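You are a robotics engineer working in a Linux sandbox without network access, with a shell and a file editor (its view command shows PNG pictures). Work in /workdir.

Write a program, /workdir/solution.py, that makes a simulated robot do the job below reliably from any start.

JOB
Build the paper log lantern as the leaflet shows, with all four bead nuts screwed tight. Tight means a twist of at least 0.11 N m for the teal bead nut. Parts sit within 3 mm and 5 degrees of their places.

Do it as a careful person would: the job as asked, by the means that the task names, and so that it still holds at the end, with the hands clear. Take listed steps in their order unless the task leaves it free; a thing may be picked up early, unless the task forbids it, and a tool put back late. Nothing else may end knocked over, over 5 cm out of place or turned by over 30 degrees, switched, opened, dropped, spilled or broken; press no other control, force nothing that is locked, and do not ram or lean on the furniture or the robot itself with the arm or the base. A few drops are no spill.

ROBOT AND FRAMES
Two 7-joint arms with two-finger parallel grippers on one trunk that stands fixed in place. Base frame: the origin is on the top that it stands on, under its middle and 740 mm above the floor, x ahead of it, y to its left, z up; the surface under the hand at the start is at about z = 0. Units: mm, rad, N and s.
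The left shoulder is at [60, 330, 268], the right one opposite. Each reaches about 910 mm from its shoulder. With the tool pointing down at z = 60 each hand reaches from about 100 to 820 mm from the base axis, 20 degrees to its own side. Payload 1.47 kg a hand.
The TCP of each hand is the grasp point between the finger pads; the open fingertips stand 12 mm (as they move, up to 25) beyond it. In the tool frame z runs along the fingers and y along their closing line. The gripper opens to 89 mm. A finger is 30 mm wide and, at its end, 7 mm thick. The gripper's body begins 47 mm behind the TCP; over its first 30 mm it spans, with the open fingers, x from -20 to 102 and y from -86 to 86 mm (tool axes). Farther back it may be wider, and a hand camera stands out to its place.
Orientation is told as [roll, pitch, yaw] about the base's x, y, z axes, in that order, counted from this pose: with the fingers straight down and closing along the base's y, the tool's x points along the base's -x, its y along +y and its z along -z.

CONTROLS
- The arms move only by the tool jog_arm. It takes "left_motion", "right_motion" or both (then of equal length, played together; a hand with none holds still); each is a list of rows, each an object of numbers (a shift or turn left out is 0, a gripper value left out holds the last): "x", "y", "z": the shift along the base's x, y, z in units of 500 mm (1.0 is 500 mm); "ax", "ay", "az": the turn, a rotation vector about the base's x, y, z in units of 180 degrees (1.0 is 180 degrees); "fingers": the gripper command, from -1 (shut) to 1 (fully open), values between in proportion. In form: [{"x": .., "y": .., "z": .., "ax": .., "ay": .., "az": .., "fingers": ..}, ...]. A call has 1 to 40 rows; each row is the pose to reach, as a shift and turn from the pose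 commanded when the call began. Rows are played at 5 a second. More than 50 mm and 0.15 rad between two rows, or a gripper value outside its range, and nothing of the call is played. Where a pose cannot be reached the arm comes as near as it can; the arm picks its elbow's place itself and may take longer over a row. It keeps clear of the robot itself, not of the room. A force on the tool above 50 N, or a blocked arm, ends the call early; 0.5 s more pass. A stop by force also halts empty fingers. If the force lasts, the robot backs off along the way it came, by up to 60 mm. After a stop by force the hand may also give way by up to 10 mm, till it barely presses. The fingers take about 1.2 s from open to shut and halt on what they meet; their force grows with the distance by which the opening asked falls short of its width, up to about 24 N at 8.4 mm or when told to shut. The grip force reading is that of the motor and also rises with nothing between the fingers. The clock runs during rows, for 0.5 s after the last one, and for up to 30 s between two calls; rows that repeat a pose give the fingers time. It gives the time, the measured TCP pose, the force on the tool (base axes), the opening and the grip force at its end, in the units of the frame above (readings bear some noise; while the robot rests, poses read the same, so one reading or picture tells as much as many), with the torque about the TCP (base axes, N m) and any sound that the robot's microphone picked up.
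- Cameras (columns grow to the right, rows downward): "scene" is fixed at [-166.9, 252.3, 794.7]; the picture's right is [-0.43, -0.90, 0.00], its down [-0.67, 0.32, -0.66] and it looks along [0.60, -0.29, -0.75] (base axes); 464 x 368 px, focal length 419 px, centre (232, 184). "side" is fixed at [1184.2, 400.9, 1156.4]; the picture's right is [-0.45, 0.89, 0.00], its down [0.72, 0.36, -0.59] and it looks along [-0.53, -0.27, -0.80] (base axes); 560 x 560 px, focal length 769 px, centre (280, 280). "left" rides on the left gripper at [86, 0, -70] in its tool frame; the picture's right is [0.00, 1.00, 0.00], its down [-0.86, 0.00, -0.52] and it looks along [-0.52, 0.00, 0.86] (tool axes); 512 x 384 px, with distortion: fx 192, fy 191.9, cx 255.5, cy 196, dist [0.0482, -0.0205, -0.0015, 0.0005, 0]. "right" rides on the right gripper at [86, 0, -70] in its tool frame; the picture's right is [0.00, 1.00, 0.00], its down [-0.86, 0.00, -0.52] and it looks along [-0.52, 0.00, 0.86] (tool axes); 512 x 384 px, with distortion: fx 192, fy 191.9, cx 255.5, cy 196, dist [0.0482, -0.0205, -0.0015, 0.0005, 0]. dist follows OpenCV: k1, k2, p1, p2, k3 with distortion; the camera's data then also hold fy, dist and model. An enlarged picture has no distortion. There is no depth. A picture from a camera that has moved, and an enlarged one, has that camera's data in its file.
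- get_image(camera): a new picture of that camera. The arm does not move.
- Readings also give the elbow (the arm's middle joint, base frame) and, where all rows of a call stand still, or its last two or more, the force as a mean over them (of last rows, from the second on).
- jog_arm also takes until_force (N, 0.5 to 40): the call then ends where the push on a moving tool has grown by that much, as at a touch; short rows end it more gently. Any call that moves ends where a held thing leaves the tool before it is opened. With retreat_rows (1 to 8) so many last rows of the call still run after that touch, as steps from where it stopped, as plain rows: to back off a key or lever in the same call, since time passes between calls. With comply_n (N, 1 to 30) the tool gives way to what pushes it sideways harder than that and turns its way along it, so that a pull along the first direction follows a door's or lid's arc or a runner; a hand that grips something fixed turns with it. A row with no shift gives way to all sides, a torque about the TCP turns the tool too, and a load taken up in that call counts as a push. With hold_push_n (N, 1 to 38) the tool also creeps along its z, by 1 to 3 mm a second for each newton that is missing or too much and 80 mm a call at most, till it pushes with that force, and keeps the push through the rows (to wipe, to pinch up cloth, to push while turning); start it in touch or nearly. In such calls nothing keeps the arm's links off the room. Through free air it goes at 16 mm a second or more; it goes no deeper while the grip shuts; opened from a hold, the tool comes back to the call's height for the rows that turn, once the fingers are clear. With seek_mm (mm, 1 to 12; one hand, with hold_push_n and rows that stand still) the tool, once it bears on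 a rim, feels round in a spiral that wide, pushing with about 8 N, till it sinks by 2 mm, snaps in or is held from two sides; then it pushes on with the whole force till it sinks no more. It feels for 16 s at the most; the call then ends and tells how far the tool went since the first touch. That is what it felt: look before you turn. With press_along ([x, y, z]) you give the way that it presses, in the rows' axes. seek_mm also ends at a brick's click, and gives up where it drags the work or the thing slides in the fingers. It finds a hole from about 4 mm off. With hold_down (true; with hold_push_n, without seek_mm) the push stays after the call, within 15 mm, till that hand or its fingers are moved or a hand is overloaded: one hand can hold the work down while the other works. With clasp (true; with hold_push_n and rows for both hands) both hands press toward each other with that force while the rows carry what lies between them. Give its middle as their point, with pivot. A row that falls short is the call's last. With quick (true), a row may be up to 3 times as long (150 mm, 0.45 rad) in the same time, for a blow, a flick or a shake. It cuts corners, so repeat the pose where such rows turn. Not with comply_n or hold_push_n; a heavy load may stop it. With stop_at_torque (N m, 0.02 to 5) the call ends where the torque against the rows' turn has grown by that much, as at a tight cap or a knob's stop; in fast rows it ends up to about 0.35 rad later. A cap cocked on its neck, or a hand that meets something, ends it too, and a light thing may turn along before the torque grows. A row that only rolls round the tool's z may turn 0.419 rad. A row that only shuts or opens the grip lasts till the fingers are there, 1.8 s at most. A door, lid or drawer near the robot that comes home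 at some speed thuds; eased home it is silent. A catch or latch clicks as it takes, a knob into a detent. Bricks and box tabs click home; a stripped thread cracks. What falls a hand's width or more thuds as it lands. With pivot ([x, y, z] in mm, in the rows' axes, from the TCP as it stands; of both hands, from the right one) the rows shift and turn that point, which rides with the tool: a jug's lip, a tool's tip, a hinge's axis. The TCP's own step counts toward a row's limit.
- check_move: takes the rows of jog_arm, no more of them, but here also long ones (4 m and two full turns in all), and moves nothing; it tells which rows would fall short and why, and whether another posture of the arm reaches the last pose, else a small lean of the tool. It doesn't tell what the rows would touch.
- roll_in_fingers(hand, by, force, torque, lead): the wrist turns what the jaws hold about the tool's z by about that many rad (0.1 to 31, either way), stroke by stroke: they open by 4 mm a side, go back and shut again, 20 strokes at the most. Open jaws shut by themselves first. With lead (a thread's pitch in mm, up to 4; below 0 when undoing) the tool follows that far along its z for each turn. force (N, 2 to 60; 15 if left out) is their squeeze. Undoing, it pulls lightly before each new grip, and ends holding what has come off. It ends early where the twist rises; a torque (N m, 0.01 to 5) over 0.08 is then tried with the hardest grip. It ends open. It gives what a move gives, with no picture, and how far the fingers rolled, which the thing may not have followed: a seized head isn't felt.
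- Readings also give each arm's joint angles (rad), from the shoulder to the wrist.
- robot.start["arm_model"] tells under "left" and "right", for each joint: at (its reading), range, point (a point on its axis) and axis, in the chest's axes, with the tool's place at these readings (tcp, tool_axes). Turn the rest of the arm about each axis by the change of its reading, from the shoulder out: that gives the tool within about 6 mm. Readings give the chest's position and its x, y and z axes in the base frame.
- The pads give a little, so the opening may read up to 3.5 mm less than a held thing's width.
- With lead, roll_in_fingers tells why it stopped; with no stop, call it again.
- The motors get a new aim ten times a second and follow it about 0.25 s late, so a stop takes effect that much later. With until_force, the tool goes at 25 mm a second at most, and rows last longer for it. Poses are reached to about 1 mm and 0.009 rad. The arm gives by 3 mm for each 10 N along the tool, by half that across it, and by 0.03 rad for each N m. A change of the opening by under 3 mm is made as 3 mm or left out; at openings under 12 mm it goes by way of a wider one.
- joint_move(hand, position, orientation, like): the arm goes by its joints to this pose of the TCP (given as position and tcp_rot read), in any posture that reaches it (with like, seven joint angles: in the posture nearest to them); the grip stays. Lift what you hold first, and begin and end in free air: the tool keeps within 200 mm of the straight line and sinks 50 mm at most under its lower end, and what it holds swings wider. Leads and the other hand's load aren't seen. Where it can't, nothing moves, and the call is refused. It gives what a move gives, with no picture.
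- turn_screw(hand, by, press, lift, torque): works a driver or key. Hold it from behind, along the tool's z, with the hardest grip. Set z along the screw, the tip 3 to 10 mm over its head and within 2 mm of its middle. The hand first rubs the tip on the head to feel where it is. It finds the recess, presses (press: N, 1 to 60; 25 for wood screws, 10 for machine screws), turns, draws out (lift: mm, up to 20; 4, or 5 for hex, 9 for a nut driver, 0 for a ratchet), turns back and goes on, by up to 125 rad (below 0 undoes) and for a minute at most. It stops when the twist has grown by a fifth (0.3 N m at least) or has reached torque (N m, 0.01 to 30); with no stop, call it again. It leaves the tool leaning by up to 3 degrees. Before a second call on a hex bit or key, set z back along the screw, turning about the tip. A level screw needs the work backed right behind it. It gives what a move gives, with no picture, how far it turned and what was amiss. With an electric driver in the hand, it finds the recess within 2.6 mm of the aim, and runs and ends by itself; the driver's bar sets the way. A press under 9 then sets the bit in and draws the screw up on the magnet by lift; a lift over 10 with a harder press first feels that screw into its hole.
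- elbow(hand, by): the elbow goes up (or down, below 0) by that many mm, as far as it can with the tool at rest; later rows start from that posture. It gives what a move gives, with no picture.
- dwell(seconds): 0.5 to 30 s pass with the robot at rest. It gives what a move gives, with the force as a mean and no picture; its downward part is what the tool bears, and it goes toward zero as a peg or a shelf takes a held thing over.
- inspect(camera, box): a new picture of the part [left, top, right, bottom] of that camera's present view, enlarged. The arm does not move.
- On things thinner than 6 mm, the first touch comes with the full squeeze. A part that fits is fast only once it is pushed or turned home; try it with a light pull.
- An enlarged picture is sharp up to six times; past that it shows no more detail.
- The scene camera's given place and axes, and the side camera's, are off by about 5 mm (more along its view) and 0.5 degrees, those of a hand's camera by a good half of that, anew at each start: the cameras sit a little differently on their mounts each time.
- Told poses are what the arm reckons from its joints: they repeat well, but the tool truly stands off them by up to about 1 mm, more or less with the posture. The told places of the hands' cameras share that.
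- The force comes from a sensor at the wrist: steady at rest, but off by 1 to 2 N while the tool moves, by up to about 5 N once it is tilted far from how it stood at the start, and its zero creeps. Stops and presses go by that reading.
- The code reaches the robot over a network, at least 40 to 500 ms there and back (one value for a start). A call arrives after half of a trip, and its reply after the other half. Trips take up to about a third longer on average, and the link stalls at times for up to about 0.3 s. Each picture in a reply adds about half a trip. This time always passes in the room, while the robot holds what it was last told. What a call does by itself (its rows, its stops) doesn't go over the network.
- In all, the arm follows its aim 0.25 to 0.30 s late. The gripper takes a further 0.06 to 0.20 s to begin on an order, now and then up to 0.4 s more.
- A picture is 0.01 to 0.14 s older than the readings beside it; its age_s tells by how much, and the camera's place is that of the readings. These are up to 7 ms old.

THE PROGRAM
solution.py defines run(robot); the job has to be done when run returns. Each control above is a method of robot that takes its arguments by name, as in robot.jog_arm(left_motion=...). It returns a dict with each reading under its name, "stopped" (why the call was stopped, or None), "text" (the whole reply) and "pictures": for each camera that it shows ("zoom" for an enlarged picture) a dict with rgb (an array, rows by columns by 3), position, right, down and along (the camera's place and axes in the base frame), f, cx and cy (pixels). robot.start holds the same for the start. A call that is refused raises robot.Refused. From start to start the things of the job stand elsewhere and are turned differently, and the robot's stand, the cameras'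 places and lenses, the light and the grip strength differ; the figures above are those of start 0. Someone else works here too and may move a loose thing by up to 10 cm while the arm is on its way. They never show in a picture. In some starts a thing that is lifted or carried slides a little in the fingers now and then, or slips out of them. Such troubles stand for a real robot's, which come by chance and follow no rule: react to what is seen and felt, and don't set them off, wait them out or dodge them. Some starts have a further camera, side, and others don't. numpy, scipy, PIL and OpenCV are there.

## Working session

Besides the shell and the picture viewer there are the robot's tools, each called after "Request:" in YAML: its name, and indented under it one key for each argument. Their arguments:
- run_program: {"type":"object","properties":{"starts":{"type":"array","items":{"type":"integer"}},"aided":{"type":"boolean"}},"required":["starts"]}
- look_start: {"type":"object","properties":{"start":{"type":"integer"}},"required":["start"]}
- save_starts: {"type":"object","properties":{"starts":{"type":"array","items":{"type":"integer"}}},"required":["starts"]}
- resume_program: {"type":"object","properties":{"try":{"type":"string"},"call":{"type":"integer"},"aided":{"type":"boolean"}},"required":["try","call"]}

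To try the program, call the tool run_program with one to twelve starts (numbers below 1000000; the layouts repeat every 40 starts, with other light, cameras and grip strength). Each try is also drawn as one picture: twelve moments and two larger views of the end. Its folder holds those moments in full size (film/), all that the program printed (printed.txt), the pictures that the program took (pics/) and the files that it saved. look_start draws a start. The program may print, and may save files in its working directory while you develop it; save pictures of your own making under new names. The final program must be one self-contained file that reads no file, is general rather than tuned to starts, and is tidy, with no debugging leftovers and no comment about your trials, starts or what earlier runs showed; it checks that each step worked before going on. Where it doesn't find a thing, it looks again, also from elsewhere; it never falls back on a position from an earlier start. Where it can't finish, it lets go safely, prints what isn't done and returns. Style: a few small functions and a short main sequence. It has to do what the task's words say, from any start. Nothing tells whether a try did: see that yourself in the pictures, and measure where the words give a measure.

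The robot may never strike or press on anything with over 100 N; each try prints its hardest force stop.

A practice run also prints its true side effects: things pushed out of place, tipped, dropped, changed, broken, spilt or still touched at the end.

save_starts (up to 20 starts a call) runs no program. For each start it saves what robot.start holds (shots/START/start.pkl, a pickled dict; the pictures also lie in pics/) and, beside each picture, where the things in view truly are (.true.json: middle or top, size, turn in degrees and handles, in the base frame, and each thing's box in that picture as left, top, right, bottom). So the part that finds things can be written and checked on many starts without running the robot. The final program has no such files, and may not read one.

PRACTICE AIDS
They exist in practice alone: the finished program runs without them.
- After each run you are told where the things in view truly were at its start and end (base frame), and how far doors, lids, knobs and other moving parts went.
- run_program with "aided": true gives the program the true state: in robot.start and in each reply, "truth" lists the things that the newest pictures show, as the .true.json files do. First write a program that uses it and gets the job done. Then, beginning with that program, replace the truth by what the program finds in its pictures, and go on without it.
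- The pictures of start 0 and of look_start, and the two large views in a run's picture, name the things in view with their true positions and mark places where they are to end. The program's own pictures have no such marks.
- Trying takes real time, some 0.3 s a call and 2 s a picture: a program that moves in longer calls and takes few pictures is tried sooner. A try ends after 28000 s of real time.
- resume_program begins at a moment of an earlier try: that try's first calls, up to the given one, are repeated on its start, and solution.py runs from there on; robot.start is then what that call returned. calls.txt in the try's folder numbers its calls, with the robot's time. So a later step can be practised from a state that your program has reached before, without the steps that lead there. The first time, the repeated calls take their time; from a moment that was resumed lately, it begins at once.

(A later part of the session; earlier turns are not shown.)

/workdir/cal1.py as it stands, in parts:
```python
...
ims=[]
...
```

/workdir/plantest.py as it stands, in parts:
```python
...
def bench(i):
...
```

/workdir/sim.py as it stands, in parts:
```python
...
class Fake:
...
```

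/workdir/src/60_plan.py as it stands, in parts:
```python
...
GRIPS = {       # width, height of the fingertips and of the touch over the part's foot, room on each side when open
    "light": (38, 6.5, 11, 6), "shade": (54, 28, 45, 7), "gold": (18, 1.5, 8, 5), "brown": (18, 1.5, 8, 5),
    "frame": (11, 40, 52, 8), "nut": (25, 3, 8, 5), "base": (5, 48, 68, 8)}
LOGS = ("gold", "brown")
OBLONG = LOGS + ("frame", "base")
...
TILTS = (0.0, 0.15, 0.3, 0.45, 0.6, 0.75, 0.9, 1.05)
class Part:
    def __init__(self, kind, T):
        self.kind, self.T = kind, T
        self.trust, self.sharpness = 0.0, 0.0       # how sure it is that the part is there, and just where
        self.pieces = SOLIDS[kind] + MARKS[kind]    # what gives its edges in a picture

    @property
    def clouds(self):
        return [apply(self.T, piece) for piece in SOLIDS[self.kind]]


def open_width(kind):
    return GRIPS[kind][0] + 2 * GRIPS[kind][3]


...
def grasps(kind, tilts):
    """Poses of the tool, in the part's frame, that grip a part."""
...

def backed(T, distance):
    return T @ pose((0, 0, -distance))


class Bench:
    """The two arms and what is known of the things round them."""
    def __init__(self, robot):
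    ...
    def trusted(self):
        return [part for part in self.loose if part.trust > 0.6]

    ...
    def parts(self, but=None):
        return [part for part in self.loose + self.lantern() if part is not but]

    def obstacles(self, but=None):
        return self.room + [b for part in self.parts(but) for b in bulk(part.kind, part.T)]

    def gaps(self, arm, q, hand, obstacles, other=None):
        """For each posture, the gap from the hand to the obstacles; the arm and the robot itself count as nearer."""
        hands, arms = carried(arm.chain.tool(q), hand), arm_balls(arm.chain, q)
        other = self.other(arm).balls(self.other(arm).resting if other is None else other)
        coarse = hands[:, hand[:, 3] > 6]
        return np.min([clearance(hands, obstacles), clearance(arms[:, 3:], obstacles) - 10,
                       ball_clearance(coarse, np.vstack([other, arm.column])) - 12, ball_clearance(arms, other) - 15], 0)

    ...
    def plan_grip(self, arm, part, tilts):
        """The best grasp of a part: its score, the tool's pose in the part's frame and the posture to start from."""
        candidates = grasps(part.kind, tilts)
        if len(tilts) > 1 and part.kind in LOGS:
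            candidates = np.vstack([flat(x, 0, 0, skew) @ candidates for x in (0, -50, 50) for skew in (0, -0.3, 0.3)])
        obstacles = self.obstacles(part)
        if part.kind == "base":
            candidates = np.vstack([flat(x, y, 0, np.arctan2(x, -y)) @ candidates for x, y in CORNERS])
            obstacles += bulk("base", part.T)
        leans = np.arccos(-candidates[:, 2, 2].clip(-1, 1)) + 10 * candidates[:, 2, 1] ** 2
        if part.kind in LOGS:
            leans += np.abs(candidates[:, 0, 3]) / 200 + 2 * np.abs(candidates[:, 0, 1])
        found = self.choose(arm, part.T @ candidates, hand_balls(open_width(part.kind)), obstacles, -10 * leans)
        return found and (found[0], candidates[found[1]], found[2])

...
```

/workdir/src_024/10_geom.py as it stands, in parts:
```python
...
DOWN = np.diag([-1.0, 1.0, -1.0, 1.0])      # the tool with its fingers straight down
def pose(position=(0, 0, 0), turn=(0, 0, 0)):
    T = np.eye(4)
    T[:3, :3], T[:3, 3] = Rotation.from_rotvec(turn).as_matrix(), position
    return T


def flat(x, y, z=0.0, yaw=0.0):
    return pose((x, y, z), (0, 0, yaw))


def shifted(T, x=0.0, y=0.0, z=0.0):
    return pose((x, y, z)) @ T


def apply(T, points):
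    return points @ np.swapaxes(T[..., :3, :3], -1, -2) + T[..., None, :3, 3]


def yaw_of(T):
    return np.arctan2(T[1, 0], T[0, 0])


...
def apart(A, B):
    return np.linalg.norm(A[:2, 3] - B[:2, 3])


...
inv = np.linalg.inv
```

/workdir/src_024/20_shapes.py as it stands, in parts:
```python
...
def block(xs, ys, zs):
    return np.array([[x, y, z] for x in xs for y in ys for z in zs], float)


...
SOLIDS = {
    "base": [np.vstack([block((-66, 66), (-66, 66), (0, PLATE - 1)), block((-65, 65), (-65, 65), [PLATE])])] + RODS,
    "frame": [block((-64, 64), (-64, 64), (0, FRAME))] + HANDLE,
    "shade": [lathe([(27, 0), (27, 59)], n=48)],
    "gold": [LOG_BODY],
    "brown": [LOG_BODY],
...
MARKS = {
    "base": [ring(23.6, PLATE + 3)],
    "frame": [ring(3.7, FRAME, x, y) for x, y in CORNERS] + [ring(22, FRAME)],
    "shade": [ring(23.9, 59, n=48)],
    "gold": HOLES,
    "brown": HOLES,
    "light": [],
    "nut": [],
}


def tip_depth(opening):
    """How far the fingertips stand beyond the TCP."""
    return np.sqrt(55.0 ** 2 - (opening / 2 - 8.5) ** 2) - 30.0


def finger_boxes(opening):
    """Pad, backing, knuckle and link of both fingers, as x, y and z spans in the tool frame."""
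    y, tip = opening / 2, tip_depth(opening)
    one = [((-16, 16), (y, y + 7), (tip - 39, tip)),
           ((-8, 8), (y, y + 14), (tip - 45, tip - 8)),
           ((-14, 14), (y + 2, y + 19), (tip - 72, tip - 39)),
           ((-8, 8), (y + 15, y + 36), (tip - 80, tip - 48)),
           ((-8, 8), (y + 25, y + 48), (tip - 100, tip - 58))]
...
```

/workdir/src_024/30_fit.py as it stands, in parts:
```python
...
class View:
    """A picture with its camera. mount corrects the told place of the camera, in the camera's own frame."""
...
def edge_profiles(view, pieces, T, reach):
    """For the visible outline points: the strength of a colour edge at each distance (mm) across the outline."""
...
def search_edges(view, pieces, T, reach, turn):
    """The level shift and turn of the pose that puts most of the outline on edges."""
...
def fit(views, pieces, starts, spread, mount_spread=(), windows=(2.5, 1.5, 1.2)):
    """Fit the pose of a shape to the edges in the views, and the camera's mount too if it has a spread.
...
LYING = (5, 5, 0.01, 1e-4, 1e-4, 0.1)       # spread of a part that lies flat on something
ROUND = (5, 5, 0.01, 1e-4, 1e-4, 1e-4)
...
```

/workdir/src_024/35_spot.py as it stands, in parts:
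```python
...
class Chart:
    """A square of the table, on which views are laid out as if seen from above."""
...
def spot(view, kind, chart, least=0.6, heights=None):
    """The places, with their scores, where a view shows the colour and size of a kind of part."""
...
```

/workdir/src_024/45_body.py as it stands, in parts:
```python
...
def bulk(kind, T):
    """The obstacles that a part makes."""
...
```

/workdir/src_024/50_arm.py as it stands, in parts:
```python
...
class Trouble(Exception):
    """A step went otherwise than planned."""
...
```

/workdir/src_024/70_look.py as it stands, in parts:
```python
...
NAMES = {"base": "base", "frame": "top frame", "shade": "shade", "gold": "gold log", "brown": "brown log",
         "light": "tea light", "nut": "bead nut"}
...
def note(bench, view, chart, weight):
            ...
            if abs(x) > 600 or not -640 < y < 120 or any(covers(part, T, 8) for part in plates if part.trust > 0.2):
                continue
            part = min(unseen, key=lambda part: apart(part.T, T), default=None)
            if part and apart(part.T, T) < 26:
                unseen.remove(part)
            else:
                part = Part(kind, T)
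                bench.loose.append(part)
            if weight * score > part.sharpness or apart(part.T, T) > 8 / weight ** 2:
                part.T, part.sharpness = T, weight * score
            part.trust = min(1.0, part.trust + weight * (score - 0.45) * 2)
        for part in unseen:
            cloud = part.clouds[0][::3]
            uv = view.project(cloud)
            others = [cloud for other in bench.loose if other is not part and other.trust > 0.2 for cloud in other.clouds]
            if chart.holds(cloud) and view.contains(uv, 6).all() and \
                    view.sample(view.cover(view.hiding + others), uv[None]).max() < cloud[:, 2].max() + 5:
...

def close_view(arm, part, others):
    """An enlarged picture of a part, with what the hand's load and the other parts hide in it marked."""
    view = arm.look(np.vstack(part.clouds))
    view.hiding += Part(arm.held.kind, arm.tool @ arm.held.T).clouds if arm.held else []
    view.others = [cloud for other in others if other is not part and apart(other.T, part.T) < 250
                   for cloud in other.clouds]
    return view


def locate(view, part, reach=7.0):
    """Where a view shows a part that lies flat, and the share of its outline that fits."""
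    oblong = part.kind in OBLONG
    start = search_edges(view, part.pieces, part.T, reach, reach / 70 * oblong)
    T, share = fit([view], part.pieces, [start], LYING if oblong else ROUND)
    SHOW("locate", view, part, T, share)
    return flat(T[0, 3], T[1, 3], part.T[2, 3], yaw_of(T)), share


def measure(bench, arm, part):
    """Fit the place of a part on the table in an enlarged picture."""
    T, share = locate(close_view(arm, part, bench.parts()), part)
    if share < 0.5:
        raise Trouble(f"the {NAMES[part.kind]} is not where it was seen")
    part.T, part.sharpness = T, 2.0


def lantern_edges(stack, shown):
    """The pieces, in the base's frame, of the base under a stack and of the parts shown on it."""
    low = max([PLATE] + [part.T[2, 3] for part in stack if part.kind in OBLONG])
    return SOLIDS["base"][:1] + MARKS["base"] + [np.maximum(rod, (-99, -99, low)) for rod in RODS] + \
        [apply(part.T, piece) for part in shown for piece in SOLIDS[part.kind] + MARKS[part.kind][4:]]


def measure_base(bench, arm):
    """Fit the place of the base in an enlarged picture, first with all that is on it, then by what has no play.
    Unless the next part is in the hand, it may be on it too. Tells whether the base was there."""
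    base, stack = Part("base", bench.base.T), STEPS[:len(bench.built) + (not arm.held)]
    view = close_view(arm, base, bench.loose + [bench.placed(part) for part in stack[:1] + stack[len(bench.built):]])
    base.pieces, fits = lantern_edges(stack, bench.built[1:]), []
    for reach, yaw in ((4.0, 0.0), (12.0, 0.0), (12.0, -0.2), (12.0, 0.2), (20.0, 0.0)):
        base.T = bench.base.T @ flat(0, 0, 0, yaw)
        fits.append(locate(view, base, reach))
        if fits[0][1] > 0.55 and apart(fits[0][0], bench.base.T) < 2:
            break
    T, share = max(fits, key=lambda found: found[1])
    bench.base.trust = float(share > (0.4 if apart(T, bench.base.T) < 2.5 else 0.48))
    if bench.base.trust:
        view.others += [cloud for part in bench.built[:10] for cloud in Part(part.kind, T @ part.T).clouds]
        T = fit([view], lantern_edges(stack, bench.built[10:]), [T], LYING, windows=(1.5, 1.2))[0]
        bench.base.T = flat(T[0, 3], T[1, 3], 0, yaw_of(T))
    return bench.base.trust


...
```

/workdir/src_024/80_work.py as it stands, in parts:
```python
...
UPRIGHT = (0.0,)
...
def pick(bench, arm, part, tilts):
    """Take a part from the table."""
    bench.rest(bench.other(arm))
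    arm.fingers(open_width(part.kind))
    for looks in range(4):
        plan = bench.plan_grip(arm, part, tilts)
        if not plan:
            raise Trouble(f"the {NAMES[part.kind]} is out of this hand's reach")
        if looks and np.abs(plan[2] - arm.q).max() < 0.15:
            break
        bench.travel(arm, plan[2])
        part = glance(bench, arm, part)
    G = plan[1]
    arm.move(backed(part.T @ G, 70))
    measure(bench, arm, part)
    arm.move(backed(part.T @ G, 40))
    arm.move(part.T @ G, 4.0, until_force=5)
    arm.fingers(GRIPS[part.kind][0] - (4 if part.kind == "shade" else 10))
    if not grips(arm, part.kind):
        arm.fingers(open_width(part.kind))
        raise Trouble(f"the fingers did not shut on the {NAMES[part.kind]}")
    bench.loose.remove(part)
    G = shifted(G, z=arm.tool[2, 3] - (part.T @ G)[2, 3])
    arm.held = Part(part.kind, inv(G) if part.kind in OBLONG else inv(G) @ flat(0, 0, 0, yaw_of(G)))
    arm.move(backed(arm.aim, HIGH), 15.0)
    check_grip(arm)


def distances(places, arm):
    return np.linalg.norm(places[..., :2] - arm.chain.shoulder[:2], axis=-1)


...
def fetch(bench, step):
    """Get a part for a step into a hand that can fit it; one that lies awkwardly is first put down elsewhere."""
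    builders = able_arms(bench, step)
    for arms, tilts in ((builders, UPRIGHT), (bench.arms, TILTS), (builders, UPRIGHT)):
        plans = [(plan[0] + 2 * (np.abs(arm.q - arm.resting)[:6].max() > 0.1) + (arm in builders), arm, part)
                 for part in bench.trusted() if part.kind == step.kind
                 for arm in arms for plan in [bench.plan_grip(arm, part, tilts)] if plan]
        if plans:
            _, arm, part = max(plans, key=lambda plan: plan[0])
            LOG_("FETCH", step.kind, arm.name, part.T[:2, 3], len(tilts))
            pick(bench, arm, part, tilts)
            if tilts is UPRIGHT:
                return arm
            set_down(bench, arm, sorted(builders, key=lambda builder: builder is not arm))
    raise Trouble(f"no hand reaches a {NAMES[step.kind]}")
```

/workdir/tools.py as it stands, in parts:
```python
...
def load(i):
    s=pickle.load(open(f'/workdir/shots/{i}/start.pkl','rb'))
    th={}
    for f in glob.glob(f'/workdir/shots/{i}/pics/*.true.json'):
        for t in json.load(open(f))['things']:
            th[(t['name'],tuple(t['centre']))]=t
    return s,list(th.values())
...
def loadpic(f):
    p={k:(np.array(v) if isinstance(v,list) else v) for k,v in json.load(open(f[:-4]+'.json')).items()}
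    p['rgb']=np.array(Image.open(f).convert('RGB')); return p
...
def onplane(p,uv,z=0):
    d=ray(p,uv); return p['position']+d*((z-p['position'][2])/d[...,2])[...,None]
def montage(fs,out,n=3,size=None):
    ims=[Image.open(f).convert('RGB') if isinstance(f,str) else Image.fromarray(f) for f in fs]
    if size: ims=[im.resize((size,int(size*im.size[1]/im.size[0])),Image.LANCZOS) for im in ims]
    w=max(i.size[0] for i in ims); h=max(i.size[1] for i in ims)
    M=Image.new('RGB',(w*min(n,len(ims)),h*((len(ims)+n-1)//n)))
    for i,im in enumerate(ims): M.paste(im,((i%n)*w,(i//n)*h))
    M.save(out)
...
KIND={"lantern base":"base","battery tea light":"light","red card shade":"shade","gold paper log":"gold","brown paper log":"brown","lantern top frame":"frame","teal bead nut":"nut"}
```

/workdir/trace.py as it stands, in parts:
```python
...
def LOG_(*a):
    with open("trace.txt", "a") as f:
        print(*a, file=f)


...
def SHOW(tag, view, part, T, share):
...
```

```bash
cd /workdir; cat tools.py | head -60; cat > t8.py <<'E'
from sim import *
rows=[]
for i in range(40):
    s,th=load(i); f=Fake(s); b=Bench(f)
    for t in th:
        d=min(distances(np.array(t['centre']),a) for a in b.arms)
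        rows.append((round(d),i,KIND[t['name']],t['centre'][:2],t['yaw']))
rows.sort(reverse=True)
for r in rows[:16]: print(r)
E
python t8.py; grep -n "gold" runs/024_start54/trace.txt | head -20
```

```text
import pickle, json, glob, numpy as np
def load(i):
    s=pickle.load(open(f'/workdir/shots/{i}/start.pkl','rb'))
    th={}
    for f in glob.glob(f'/workdir/shots/{i}/pics/*.true.json'):
        for t in json.load(open(f))['things']:
            th[(t['name'],tuple(t['centre']))]=t
    return s,list(th.values())
import cv2
def project(p,P):
    P=np.asarray(P,float); d=P-p['position']
    x=d@p['right']; y=d@p['down']; z=d@p['along']
    z=np.where(z>1,z,np.nan)
    x=x/z;y=y/z
    if 'dist' in p:
        k1,k2,p1,p2,k3=p['dist']; r2=x*x+y*y
        k=1+k1*r2+k2*r2*r2+k3*r2**3
        k=np.where(r2<3.2,k,np.nan)
        x,y=x*k+2*p1*x*y+p2*(r2+2*x*x), y*k+p1*(r2+2*y*y)+2*p2*x*y
    return np.stack([p['f']*x+p['cx'],p.get('fy',p['f'])*y+p['cy']],-1)
def topdown(p,z=0,x0=-200,x1=1000,y0=-750,y1=750,res=3):
    X,Y=np.meshgrid(np.arange(x1,x0,-res),np.arange(y1,y0,-res),indexing='ij')
    uv=project(p,np.stack([X,Y,0*X+z],-1)).astype(np.float32)
    uv=np.nan_to_num(uv,nan=-10)
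    return cv2.remap(p['rgb'],uv[...,0]-.5,uv[...,1]-.5,cv2.INTER_LINEAR)
from PIL import Image
def loadpic(f):
    p={k:(np.array(v) if isinstance(v,list) else v) for k,v in json.load(open(f[:-4]+'.json')).items()}
    p['rgb']=np.array(Image.open(f).convert('RGB')); return p
def ray(p,uv):
    uv=np.asarray(uv,float)
    x=(uv[...,0]-p['cx'])/p['f']; y=(uv[...,1]-p['cy'])/p.get('fy',p['f'])
    if 'dist' in p:
        q=cv2.undistortPoints(np.stack([x,y],-1).reshape(-1,1,2),np.eye(3),np.array(p['dist'],float)).reshape(uv.shape); x,y=q[...,0],q[...,1]
    return x[...,None]*p['right']+y[...,None]*p['down']+p['along']
def onplane(p,uv,z=0):
    d=ray(p,uv); return p['position']+d*((z-p['position'][2])/d[...,2])[...,None]
def montage(fs,out,n=3,size=None):
    ims=[Image.open(f).convert('RGB') if isinstance(f,str) else Image.fromarray(f) for f in fs]
    if size: ims=[im.resize((size,int(size*im.size[1]/im.size[0])),Image.LANCZOS) for im in ims]
    w=max(i.size[0] for i in ims); h=max(i.size[1] for i in ims)
    M=Image.new('RGB',(w*min(n,len(ims)),h*((len(ims)+n-1)//n)))
    for i,im in enumerate(ims): M.paste(im,((i%n)*w,(i//n)*h))
    M.save(out)
def grid_on(p,O,a,b,ra,rb,res=.25,step=10):
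    A,B=np.meshgrid(np.arange(ra[0],ra[1],res),np.arange(rb[0],rb[1],res))
    uv=np.nan_to_num(project(p,O+A[...,None]*a+B[...,None]*b),nan=-9).astype(np.float32)
    im=cv2.remap(p['rgb'],uv[...,0]-.5,uv[...,1]-.5,cv2.INTER_LINEAR)
    im=(255*(im/255.)**.6).astype(np.uint8)
    for t in range(int(np.ceil(ra[0]/step))*step,ra[1],step):
        u=int((t-ra[0])/res); im[:,u]=im[:,u]*.6+np.array([100,0,0]); cv2.putText(im,str(t),(u+1,10),0,.3,(0,0,255))
    for t in range(int(np.ceil(rb[0]/step))*step,rb[1],step):
        u=int((t-rb[0])/res); im[u]=im[u]*.6+np.array([100,0,0]); cv2.putText(im,str(t),(0,u-1),0,.3,(0,0,255))
    return im
KIND={"lantern base":"base","battery tea light":"light","red card shade":"shade","gold paper log":"gold","brown paper log":"brown","lantern top frame":"frame","teal bead nut":"nut"}
(843, 14, 'gold', [857.0, 55.0], -101.0)
(831, 16, 'light', [825.0, 4.0], -8.0)
(829, 29, 'gold', [856.0, -100.0], 179.0)
(820, 30, 'light', [828.0, -43.0], 139.0)
(820, 4, 'light', [845.0, -92.0], -49.0)
(814, 36, 'gold', [806.0, 5.0], -82.0)
(804, 19, 'gold', [799.0, 13.0], -17.0)
(803, 34, 'gold', [829.0, 99.0], -49.0)
(799, 32, 'gold', [820.0, 83.0], -117.0)
(796, 10, 'gold', [786.0, 4.0], -56.0)
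(795, 24, 'gold', [813.0, -74.0], 86.0)
(785, 29, 'gold', [791.0, 44.0], -168.0)
(785, 28, 'nut', [796.0, 56.0], 55.0)
(785, 22, 'nut', [782.0, 22.0], 128.0)
(785, 20, 'light', [810.0, -100.0], -78.0)
(785, 20, 'gold', [810.0, 97.0], -174.0)
92:FETCH gold left [630. -28.] 1
96:  #21 locate gold share=1.00 at [631.8 -26.4  -0. ] yaw=80.4 moved [ 1.79 -1.59 -0.  ] [-0.  -0.  -2.1]
105:  #23 held gold share=0.98 at [519.8 110.9 163.3] yaw=88.0 moved [-1.02  0.52 -0.04] [ 0.  -0.2 -0.1]
111:   seat gold -0.54
116:  #25 locate gold share=0.96 at [472.6 112.7  14. ] yaw=87.7 moved [ 0.15  0.16 -0.  ] [-0.  -0.  -0.3]
117:   CONFIRM gold 0 0.96 0.2
118:FETCH gold left [750. 116.] 8
122:  #26 locate gold share=0.99 at [750.9 115.9  -0. ] yaw=56.2 moved [ 0.51 -0.76 -0.  ] [-0.  -0.   3.7]
133:FETCH gold left [641. 270.] 1
137:  #27 locate gold share=1.00 at [640.8 269.6  -0. ] yaw=60.2 moved [-0.45 -0.02 -0.  ] [-0.  -0.   0.2]
146:  #29 held gold share=1.00 at [519.6 110.9 164.2] yaw=87.8 moved [ 0.2  -0.17 -0.04] [ 0.  -0.1 -0. ]
152:   seat gold -0.14
157:  #31 locate gold share=0.98 at [566.8 108.7  14. ] yaw=87.8 moved [-0.12  0.24 -0.  ] [ 0.  -0.  -0.1]
158:   CONFIRM gold 0 0.98 0.3
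214:FETCH gold right [ 756. -103.] 8
221:  #42 locate gold share=1.00 at [ 752.1 -101.8   -0. ] yaw=150.8 moved [-2.74  0.48 -0.  ] [0.  0.  0.8]
234:FETCH gold right [341.  95.] 1
238:  #43 locate gold share=0.99 at [341.7  95.6  -0. ] yaw=-0.7 moved [ 0.74  0.6  -0.  ] [-0.  -0.  -0.7]
247:  #45 held gold share=0.98 at [519.7 110.2 163.5] yaw=-92.4 moved [ 0.24 -0.89 -0.1 ] [ 0.  -0.1 -0.3]
253:   seat gold -1.2
```

```bash
cd /workdir; cat dbg.py | head -40; grep -h DROP runs/024_start10*/trace.txt; cat > t9.py <<'E'
from tools import *
o=pickle.load(open('toppled.pkl','rb'))
montage([o[i][1] for i in (0,1,4,6,8,9)],'pics/m.png',3,500)
print(o)
E
python t9.py
```

```text
import glob,sys
def src(*names):
    g={}
    exec(compile(''.join(open(f).read() for f in sorted(glob.glob('/workdir/src/*.py')) if not names or f.split('/')[-1][:2] in names),'sol','exec'),g)
    return g
def draw(g,view,pieces,T,others=(),k=2,im=None):
    import cv2,numpy as np
    if im is None: im=cv2.resize(view.rgb,None,fx=k,fy=k,interpolation=cv2.INTER_CUBIC)
    pts,nr,uv,sc,st=g['edge_profiles'](view,pieces,T,others,1.)
    for u in uv: cv2.circle(im,tuple(int(v) for v in ((u+.5)*k-.5).round()),1,(255,0,255),-1)
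    return im
DROP nut 60 100 ([-48.0, 0.0], 12.0, [25.0, 25.0, 22.0], 125)
DROP nut 150 100 ([-61.0, 70.0], 11.0, [25.0, 25.0, 22.0], 0)
DROP nut 150 225 ([-115.0, 42.0], 11.0, [25.0, 25.0, 22.0], 0)
DROP gold 60 100 ([16.0, 16.0], 9.0, [128.0, 18.0, 16.0], 45)
DROP gold 150 100 ([16.0, 16.0], 9.0, [128.0, 18.0, 16.0], 45)
DROP gold 150 225 ([40.0, 60.0], 8.0, [128.0, 18.0, 16.0], 180)
DROP light 60 100 ([-50.0, -15.0], 13.0, [38.0, 38.0, 35.0], 134)
DROP nut 60 100 ([7.0, -22.0], 11.0, [25.0, 25.0, 22.0], 0)
DROP nut 150 100 ([-16.0, -12.0], 11.0, [25.0, 25.0, 22.0], 0)
DROP nut 150 225 ([69.0, -22.0], 11.0, [25.0, 25.0, 22.0], 0)
DROP brown 60 100 ([8.0, -14.0], 8.0, [128.0, 18.0, 16.0], 0)
DROP brown 150 100 ([5.0, 23.0], 8.0, [128.0, 18.0, 16.0], 0)
DROP brown 150 225 ([21.0, 48.0], 8.0, [128.0, 18.0, 16.0], 0)
DROP frame 60 100 ([5.0, -2.0], 30.0, [128.0, 128.0, 60.0], 0)
DROP frame 150 100 ([-17.0, -23.0], 30.0, [128.0, 128.0, 60.0], 0)
DROP nut 60 100 ([4.0, -29.0], 11.0, [25.0, 25.0, 22.0], 0)
DROP nut 150 100 ([-79.0, -54.0], 11.0, [25.0, 25.0, 22.0], 0)
DROP gold 60 100 ([8.0, 11.0], 8.0, [128.0, 18.0, 16.0], 0)
DROP gold 150 100 ([-10.0, 8.0], 8.0, [128.0, 18.0, 16.0], 0)
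DROP gold 150 225 ([-18.0, -58.0], 8.0, [128.0, 18.0, 16.0], 180)
DROP shade 60 100 ([7.0, -13.0], 30.0, [54.0, 54.0, 60.0], 0)
DROP shade 150 100 ([16.0, -54.0], 27.0, [54.0, 54.0, 60.0], 90)
DROP nut 60 100 ([0.0, -9.0], 11.0, [25.0, 25.0, 22.0], 0)
DROP nut 150 100 ([-4.0, 1.0], 11.0, [25.0, 25.0, 22.0], 0)
DROP nut 150 225 ([11.0, -20.0], 11.0, [25.0, 25.0, 22.0], 0)
DROP brown 60 100 ([-8.0, 1.0], 8.0, [128.0, 18.0, 16.0], 0)
DROP brown 150 100 ([8.0, 27.0], 8.0, [128.0, 18.0, 16.0], 0)
DROP brown 150 225 ([27.0, 6.0], 8.0, [128.0, 18.0, 16.0], 0)
DROP frame 60 100 ([-5.0, 1.0], 30.0, [128.0, 128.0, 60.0], 0)
DROP frame 150 100 ([-4.0, 9.0], 30.0, [128.0, 128.0, 60.0], 0)
DROP nut 60 100 ([-8.0, 0.0], 11.0, [25.0, 25.0, 22.0], 0)
DROP nut 150 100 ([-88.0, 42.0], 11.0, [25.0, 25.0, 22.0], 0)
DROP nut 150 225 ([5.0, 39.0], 11.0, [25.0, 25.0, 22.0], 0)
DROP gold 60 100 ([-15.0, -28.0], 8.0, [128.0, 18.0, 16.0], 180)
DROP gold 150 100 ([-71.0, 35.0], 8.0, [128.0, 18.0, 16.0], 0)
DROP light 60 100 ([-18.0, -8.0], 18.0, [38.0, 38.0, 35.0], 0)
DROP light 150 100 ([7.0, 10.0], 18.0, [38.0, 38.0, 35.0], 0)
DROP light 150 225 ([56.0, 7.0], 19.0, [38.0, 38.0, 35.0], 90)
DROP shade 60 100 ([0.0, -5.0], 30.0, [54.0, 54.0, 60.0], 0)
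DROP shade 150 100 ([-53.0, -8.0], 27.0, [54.0, 54.0, 60.0], 90)
DROP nut 60 100 ([-1.0, 1.0], 11.0, [25.0, 25.0, 22.0], 0)
DROP brown 60 100 ([-39.0, 15.0], 8.0, [128.0, 18.0, 16.0], 180)
DROP brown 150 100 ([-13.0, -22.0], 8.0, [128.0, 18.0, 16.0], 0)
DROP brown 150 225 ([34.0, -29.0], 8.0, [128.0, 18.0, 16.0], 0)
DROP frame 60 100 ([-3.0, -3.0], 30.0, [128.0, 128.0, 60.0], 0)
DROP frame 150 100 ([-2.0, 8.0], 30.0, [128.0, 128.0, 60.0], 0)
DROP frame 150 225 ([-9.0, 43.0], 37.0, [128.0, 128.0, 60.0], 7)
[('runs/024_start1000/pics/046_right.png', 'runs/024_start1000/pics/048_zoom.png'), ('runs/024_start1000/pics/111_right.png', 'runs/024_start1000/pics/113_zoom.png'), ('runs/024_start1000/pics/132_right.png', 'runs/024_start1000/pics/134_zoom.png'), ('runs/024_start1000/pics/157_left.png', 'runs/024_start1000/pics/159_zoom.png'), ('runs/024_start1000/pics/181_right.png', 'runs/024_start1000/pics/183_zoom.png'), ('runs/024_start1004/pics/134_right.png', 'runs/024_start1004/pics/136_zoom.png'), ('runs/024_start1004/pics/178_left.png', 'runs/024_start1004/pics/180_zoom.png'), ('runs/024_start1012/pics/148_right.png', 'runs/024_start1012/pics/150_zoom.png'), ('runs/024_start1012/pics/238_right.png', 'runs/024_start1012/pics/240_zoom.png'), ('runs/024_start1012/pics/272_right.png', 'runs/024_start1012/pics/274_zoom.png'), ('runs/024_start1012/pics/315_right.png', 'runs/024_start1012/pics/317_zoom.png'), ('runs/024_start1012/pics/396_right.png', 'runs/024_start1012/pics/398_zoom.png')]
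```

View /workdir/pics/m.png

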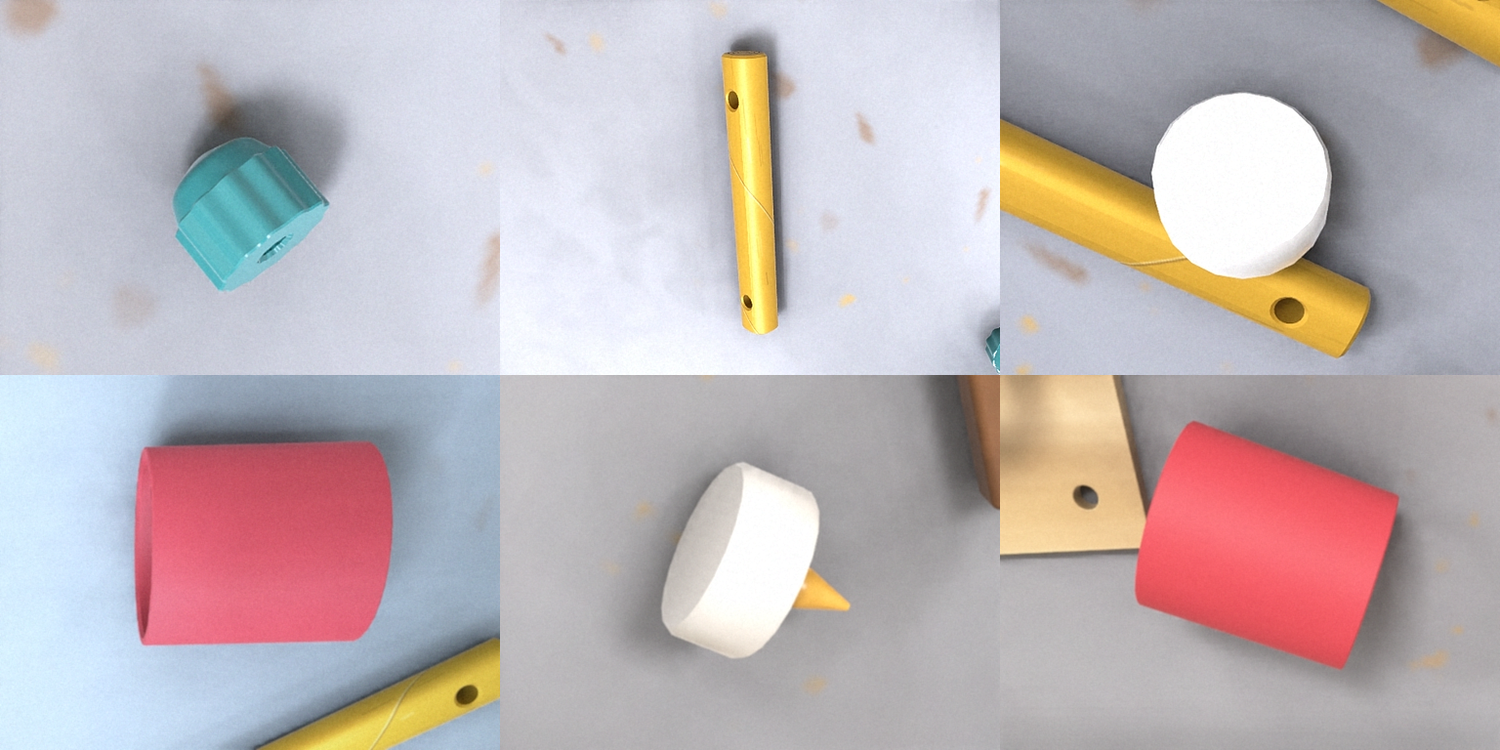

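```bash
cd /workdir; cat > t10.py <<'E'
from tools import *; from dbg import *
g=src(); globals().update({k:v for k,v in g.items() if k!='__builtins__'})
o=pickle.load(open('toppled.pkl','rb'))
for i,kind in ((0,'nut'),(1,'gold'),(4,'light'),(6,'shade'),(8,'light'),(9,'shade'),(11,'frame')):
    z=loadpic(o[i][1]); h,w=z['rgb'].shape[:2]; c=onplane(z,np.array([w/2,h/2]),12)
    out=[]
    n=int(o[i][0].split('/')[-1][:3])
    for f in (o[i][0],o[i][0][:o[i][0].rfind('/')]+f'/{n+1:03d}_scene.png'):
        v=View(loadpic(f))
        out.append([(np.round(T[:2,3]-c[:2]).tolist(),round(s,2)) for T,s in spot(v,kind,Chart(c[:2],150,3),0.25) if np.linalg.norm(T[:2,3]-c[:2])<50])
    print(i,kind,c.round(),out)
E
python t10.py; grep -h "locate" runs/02[34]*/trace.txt | awk '{split($4,a,"="); if ($3!="base") print $3, a[2], ($0 ~ / -?0\. *\]/)}' | sort | awk '$2<0.85' | uniq -c | head -70
```

```text
0 nut [246. 168.  12.] [[([0.0, 6.0], np.float32(0.82))], [([15.0, 9.0], np.float32(0.86))]]
1 gold [288. 205.  12.] [[([-6.0, 9.0], np.float32(0.89))], [([12.0, 12.0], np.float32(0.8))]]
4 light [243. 157.  12.] [[([0.0, 3.0], np.float32(0.93))], [([21.0, 9.0], np.float32(0.91))]]
6 shade [587. 240.  12.] [[([12.0, 6.0], np.float32(0.85))], [([9.0, 6.0], np.float32(0.76))]]
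8 light [381.  29.  12.] [[([0.0, 0.0], np.float32(0.74))], [([-18.0, 6.0], np.float32(0.54))]]
9 shade [ 541. -171.   12.] [[([12.0, 15.0], np.float32(0.74))], [([12.0, 30.0], np.float32(0.45))]]
11 frame [456. -20.  12.] [[([-15.0, 12.0], np.float32(0.85))], [([-18.0, 18.0], np.float32(0.82))]]
      3 brown 0.78 1
      1 brown 0.79 1
      1 brown 0.80 1
      3 brown 0.81 1
      2 brown 0.82 1
      2 brown 0.83 1
      3 brown 0.84 1
      1 frame 0.69 1
      1 frame 0.72 1
      1 frame 0.73 1
      1 frame 0.74 1
      2 frame 0.76 1
      1 frame 0.77 1
      1 frame 0.79 1
      1 frame 0.82 1
      4 frame 0.83 1
      2 frame 0.84 1
      1 gold 0.26 1
      1 gold 0.71 1
      1 gold 0.76 1
      2 gold 0.78 1
      1 gold 0.79 1
      2 gold 0.80 1
      1 gold 0.83 1
      4 gold 0.84 1
      1 light 0.18 1
      1 light 0.79 1
      1 light 0.82 1
      1 light 0.84 1
      5 nut 0.04 1
      5 nut 0.07 1
      3 nut 0.09 1
      1 nut 0.17 1
      1 nut 0.18 1
      1 nut 0.20 1
      3 nut 0.22 1
      1 nut 0.26 1
      1 nut 0.27 1
      1 nut 0.39 1
      1 nut 0.52 1
      1 nut 0.54 1
      1 nut 0.57 1
      1 nut 0.58 1
      1 nut 0.59 1
      1 nut 0.65 1
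      1 nut 0.69 1
      1 nut 0.74 1
      2 nut 0.76 1
      5 nut 0.79 1
      2 nut 0.80 1
      7 nut 0.81 1
      4 nut 0.83 1
      1 nut 0.84 1
      1 shade 0.14 1
```

```bash
cd /workdir; python - <<'E'
def sub(p,a,b):
    s=open(p).read(); assert s.count(a)==1,(p,a,s.count(a)); open(p,'w').write(s.replace(a,b))
sub('src/20_shapes.py','''    "nut": [],
}

''','''    "nut": [],
}
ROLLS = {       # the turns about its x in which a part that has fallen can come to rest
    "light": (1.57, 2.34), "shade": (1.57,), "nut": (1.57, 2.18), "gold": (0.79, -0.79, 1.57), "brown": (0.79, -0.79, 1.57)}


def middle_of(kind):
    return (SOLIDS[kind][0].min(0) + SOLIDS[kind][0].max(0)) / 2


def lying(kind, roll):
    """The pose of a part that lies rolled about its x, with its middle over the origin."""
    T = pose(turn=(roll, 0, 0))
    return shifted(T, 0, -(T[:3, :3] @ middle_of(kind))[1], -apply(T, np.vstack(SOLIDS[kind]))[:, 2].min())

''')
sub('src/60_plan.py','''    def __init__(self, kind, T):
        self.kind, self.T = kind, T
        self.trust, self.sharpness = 0.0, 0.0       # how sure it is that the part is there, and just where
        self.pieces = SOLIDS[kind] + MARKS[kind]    # what gives its edges in a picture

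    @property
    def clouds(self):
        return [apply(self.T, piece) for piece in SOLIDS[self.kind]]
''','''    def __init__(self, kind, T, roll=0.0):
        self.kind, self.T, self.roll = kind, T, roll
        self.trust, self.sharpness = 0.0, 0.0       # how sure it is that the part is there, and just where

    @property
    def lie(self):
        return lying(self.kind, self.roll)

    @property
    def clouds(self):
        return [apply(self.T @ self.lie, piece) for piece in SOLIDS[self.kind]]

    @property
    def pieces(self):
        """What gives the part's edges in a picture."""
        return [apply(self.lie, piece) for piece in SOLIDS[self.kind] + MARKS[self.kind] * (abs(self.roll) < 1)]
''')
sub('src/60_plan.py','''def backed(T, distance):''','''def righting_grasps(part):
    """Poses of the tool that grip a round part on its side, leaning over its top."""
    middle, poses = apply(part.lie, middle_of(part.kind)[None])[0], []
    for tilt in TILTS[:5]:
        G = pose(middle, (tilt, 0, 0)) @ flat(0, 0, 0, np.pi / 2) @ DOWN
        beyond = min(13, (middle[2] - 2 - 16 * np.sin(tilt)) / np.cos(tilt))
        poses += [backed(G, tip_depth(GRIPS[part.kind][0]) - beyond)] * int(beyond > 3)
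    return np.array(poses)


def righted(part, G):
    """The pose in the tool that, set level on the table, turns a toppled part back as far as the hand can lean."""
    lean, most = np.arctan2(G[1, 2], -G[2, 2]), 0.6 if part.kind in LOGS else 1.0
    back = pose(turn=(-np.clip(part.roll, lean - most, lean + most), 0, 0))
    fingers = [apply(G, block(*spans)) for spans in finger_boxes(open_width(part.kind))]
    low = apply(back, np.vstack(part.pieces + fingers))[:, 2].min()
    return inv(shifted(back @ G, 0, -apply(back @ part.lie, middle_of(part.kind)[None])[0, 1], 1 - low))


def backed(T, distance):''')
sub('src/60_plan.py','''[b for part in self.parts(but) for b in bulk(part.kind, part.T)]''','''[b for part in self.parts(but) for b in bulk(part.kind, part.T @ part.lie)]''')
sub('src/60_plan.py','''        candidates = grasps(part.kind, tilts)
        if len(tilts) > 1''','''        toppled = part.roll and part.kind not in LOGS
        candidates = righting_grasps(part) if toppled else grasps(part.kind, tilts)
        if len(tilts) > 1''')
sub('src/60_plan.py','''obstacles, -10 * leans)''','''obstacles,
                            leans * (10 if toppled else -10))''')
sub('src/70_look.py','''            if weight * score > part.sharpness or apart(part.T, T) > 8 / weight ** 2:''','''            if weight * score > part.sharpness or apart(part.T, T) > 8 / weight ** 2 and not part.roll:''')
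sub('src/70_look.py','''def locate(view, part, reach=7.0):
    """Where a view shows a part that lies flat, and the share of its outline that fits."""
    oblong = part.kind in OBLONG
    start = search_edges(view, part.pieces, part.T, reach, reach / 70 * oblong)
    T, share = fit([view], part.pieces, [start], LYING if oblong else ROUND)
''','''def locate(view, part, reach=7.0, pieces=None):
    """Where a view shows a part that lies flat, and the share of its outline that fits."""
    pieces, turn = pieces or part.pieces, reach / 70 if part.kind in OBLONG else 0.27 * bool(part.roll)
    T, share = fit([view], pieces, [search_edges(view, pieces, part.T, reach, turn)], LYING if turn else ROUND)
''')
sub('src/70_look.py','''    """Fit the place of a part on the table in an enlarged picture."""
    T, share = locate(close_view(arm, part, bench.parts()), part)
    if share < 0.5:
        raise Trouble(f"the {NAMES[part.kind]} is not where it was seen")
    part.T, part.sharpness = T, 2.0
''','''    """Fit the place of a part on the table in an enlarged picture. If it fits badly, see whether it lies otherwise."""
    view, old = close_view(arm, part, bench.parts()), Part(part.kind, part.T, part.roll)
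    T, share = locate(view, part)
    if share < 0.7:
        yaws = [0] if part.kind in OBLONG else np.arange(12) * np.pi / 6
        guesses = [Part(part.kind, part.T)] + \\
                  [Part(part.kind, part.T @ flat(0, 0, 0, yaw), roll) for roll in ROLLS.get(part.kind, ()) for yaw in yaws]
        for guess in guesses:
            place, fitting = locate(view, guess, 10.0)
            fitting -= (0.4 if part.kind in LOGS and guess.roll > 1 else 0.15) * bool(guess.roll)
            if fitting > share:
                T, share, part.roll = place, fitting, guess.roll
    if share < 0.5:
        part.roll, part.sharpness = 0.0, 0.0
        raise Trouble(f"the {NAMES[part.kind]} is not where it was seen")
    part.T, part.sharpness = T, 2.0
    if part.roll != old.roll or part.roll and abs(yaw_of(inv(old.T) @ T)) > 0.3:
        raise Trouble(f"the {NAMES[part.kind]} has toppled")
''')
sub('src/70_look.py','''    base.pieces, fits = lantern_edges(stack, bench.built[1:]), []''','''    pieces, fits = lantern_edges(stack, bench.built[1:]), []''')
sub('src/70_look.py','''fits.append(locate(view, base, reach))''','''fits.append(locate(view, base, reach, pieces))''')
sub('src/80_work.py','''    arm.held = Part(part.kind, inv(G) if part.kind in OBLONG else inv(G) @ flat(0, 0, 0, yaw_of(G)))
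''','''    arm.held = Part(part.kind, righted(part, G) if part.roll else inv(G) @ flat(0, 0, 0, yaw_of(G) * (part.kind not in OBLONG)))
''')
sub('src/80_work.py','''for part in bench.trusted() if part.kind == step.kind
''','''for part in bench.trusted() if part.kind == step.kind and not (part.roll and tilts is UPRIGHT)
''')
sub('src/80_work.py','''bulk(part.kind, part.T)]''','''bulk(part.kind, part.T @ part.lie)]''')
E
cat > t11.py <<'E'
from tools import *; from dbg import *
import time
g=src(); g.update(SHOW=lambda *a:None,LOG_=print); globals().update({k:v for k,v in g.items() if k!='__builtins__'})
o=pickle.load(open('toppled.pkl','rb')); ims=[]
for i,kind in ((0,'nut'),(1,'gold'),(4,'light'),(6,'shade'),(8,'light'),(9,'shade')):
    z=loadpic(o[i][1]); h,w=z['rgb'].shape[:2]; c=onplane(z,np.array([w/2,h/2]),12)
    v=View(loadpic(o[i][0])); T=min(spot(v,kind,Chart(c[:2],150,3),0.5),key=lambda f:np.linalg.norm(f[0][:2,3]-c[:2]))[0]
    v=View(z); g['close_view']=lambda *a:v
    class B: parts=lambda s:[]
    p=Part(kind,T); t=time.time(); 
    rec=[]; g['SHOW']=lambda tag,view,part,T,share: rec.append((part.roll,round(share,2)))
    try: measure(B(),None,p)
    except Trouble as e: print(e)
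    print(i,kind,p.roll,(p.T[:2,3]-T[:2,3]).round(1),round(np.degrees(yaw_of(p.T))),round(time.time()-t,1),rec[:2],{r:sorted([s for rr,s in rec if rr==r])[::-1][:4] for r in ROLLS[kind]})
    im=v.rgb.copy()
    for u in edge_profiles(v,p.pieces,p.T,1.)[2]: cv2.circle(im,tuple(int(x) for x in u.round()),2,(255,0,255),-1)
    ims.append(im)
montage(ims,'pics/m.png',3,500)
E
python t11.py
```

```text
the bead nut has toppled
0 nut 2.18 [ 0.5 -2.4] 76 3.9 [(0.0, np.float64(0.54)), (0.0, np.float64(0.54))] {1.57: [np.float64(0.67), np.float64(0.56), np.float64(0.56), np.float64(0.56)], 2.18: [np.float64(0.9), np.float64(0.88), np.float64(0.6), np.float64(0.6)]}
1 gold 0.0 [-0.1  0.3] 121 0.7 [(0.0, np.float64(0.59)), (0.0, np.float64(0.58))] {0.79: [np.float64(0.57)], -0.79: [np.float64(0.55)], 1.57: [np.float64(0.44)]}
the tea light has toppled
4 light 2.34 [0.3 0.1] -54 4.2 [(0.0, np.float64(0.39)), (0.0, np.float64(0.39))] {1.57: [np.float64(0.43), np.float64(0.43), np.float64(0.42), np.float64(0.38)], 2.34: [np.float64(0.71), np.float64(0.67), np.float64(0.67), np.float64(0.62)]}
the shade has toppled
6 shade 1.57 [-2.7 -1.1] 1 1.4 [(0.0, np.float64(0.26)), (0.0, np.float64(0.2))] {1.57: [np.float64(0.79), np.float64(0.79), np.float64(0.35), np.float64(0.33)]}
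the tea light has toppled
8 light 1.57 [-5.1  0.8] 97 3.6 [(0.0, np.float64(0.18)), (0.0, np.float64(0.14))] {1.57: [np.float64(0.78), np.float64(0.58), np.float64(0.53), np.float64(0.44)], 2.34: [np.float64(0.52), np.float64(0.5), np.float64(0.45), np.float64(0.43)]}
the shade has toppled
9 shade 1.57 [-1.4 -4.9] 70 1.8 [(0.0, np.float64(0.18)), (0.0, np.float64(0.19))] {1.57: [np.float64(0.73), np.float64(0.73), np.float64(0.6), np.float64(0.58)]}
```

View /workdir/pics/m.png

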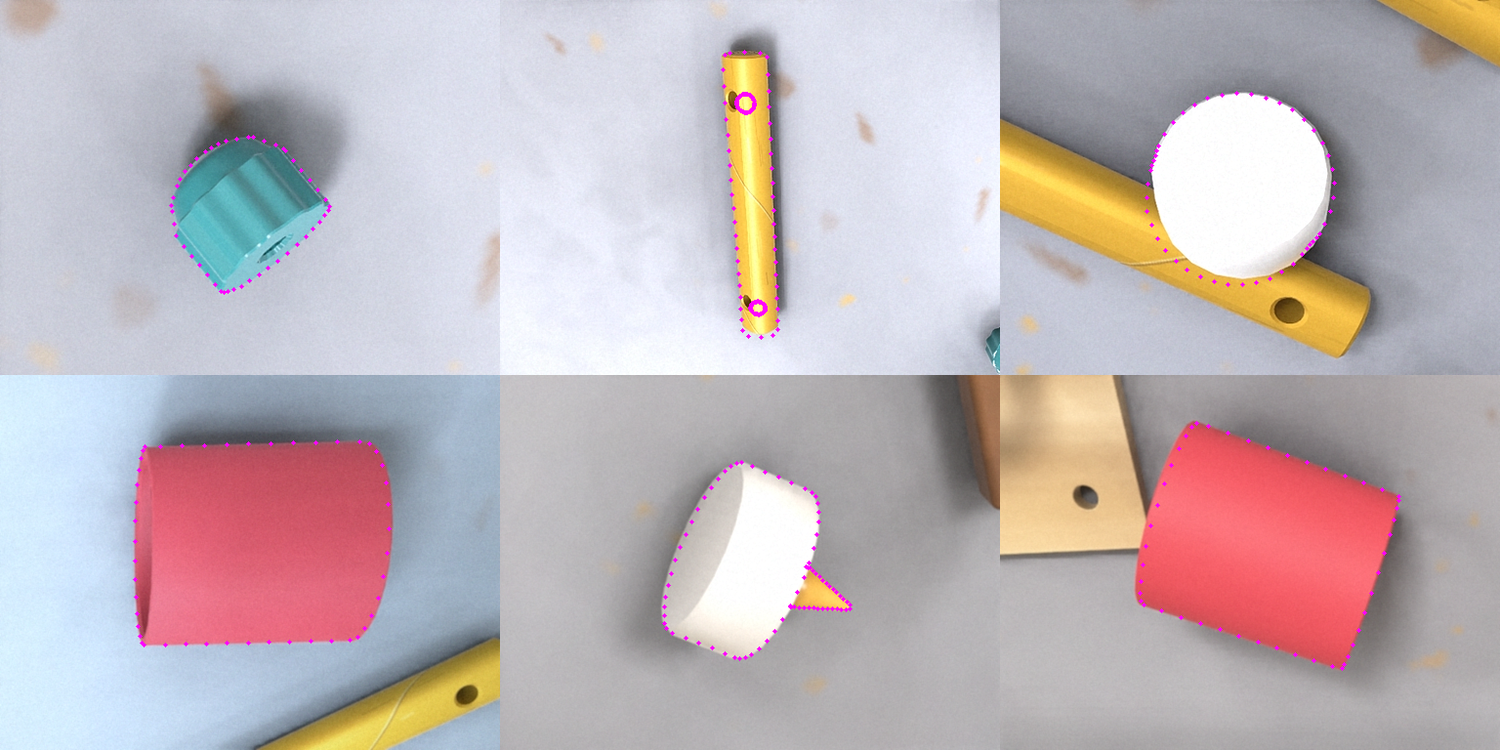

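```bash
cd /workdir; cat > t12.py <<'E'
from tools import *; from dbg import *
g=src(); g.update(SHOW=lambda *a:None,LOG_=print); globals().update({k:v for k,v in g.items() if k!='__builtins__'})
o=pickle.load(open('toppled.pkl','rb')); ims=[]
i,kind=1,'gold'
z=loadpic(o[i][1]); h,w=z['rgb'].shape[:2]; c=onplane(z,np.array([w/2,h/2]),12)
v=View(loadpic(o[i][0])); T=min(spot(v,kind,Chart(c[:2],150,3),0.5),key=lambda f:np.linalg.norm(f[0][:2,3]-c[:2]))[0]
v=View(z); print(z['position'],z['along'],T[:3,3])
for roll in (0,.79,-.79):
    p=Part(kind,T,roll); p.T,s=locate(v,p,10.); print(roll,s)
    im=cv2.resize(v.rgb,None,fx=2,fy=2,interpolation=cv2.INTER_CUBIC)
    for u in edge_profiles(v,p.pieces,p.T,1.)[2]: cv2.circle(im,tuple(int(x) for x in (2*u+.5).round()),1,(255,0,255),-1)
    ims.append(im[80:,w-200:w+200])
montage(ims,'pics/m.png',3)
E
python t12.py
```

```text
[309.7 120.8 269.1] [-0.2578  0.4484 -0.8559] [282.15147593 213.94898387   0.        ]
0 0.5833333333333334
0.79 0.5730337078651685
-0.79 0.5476190476190477
```

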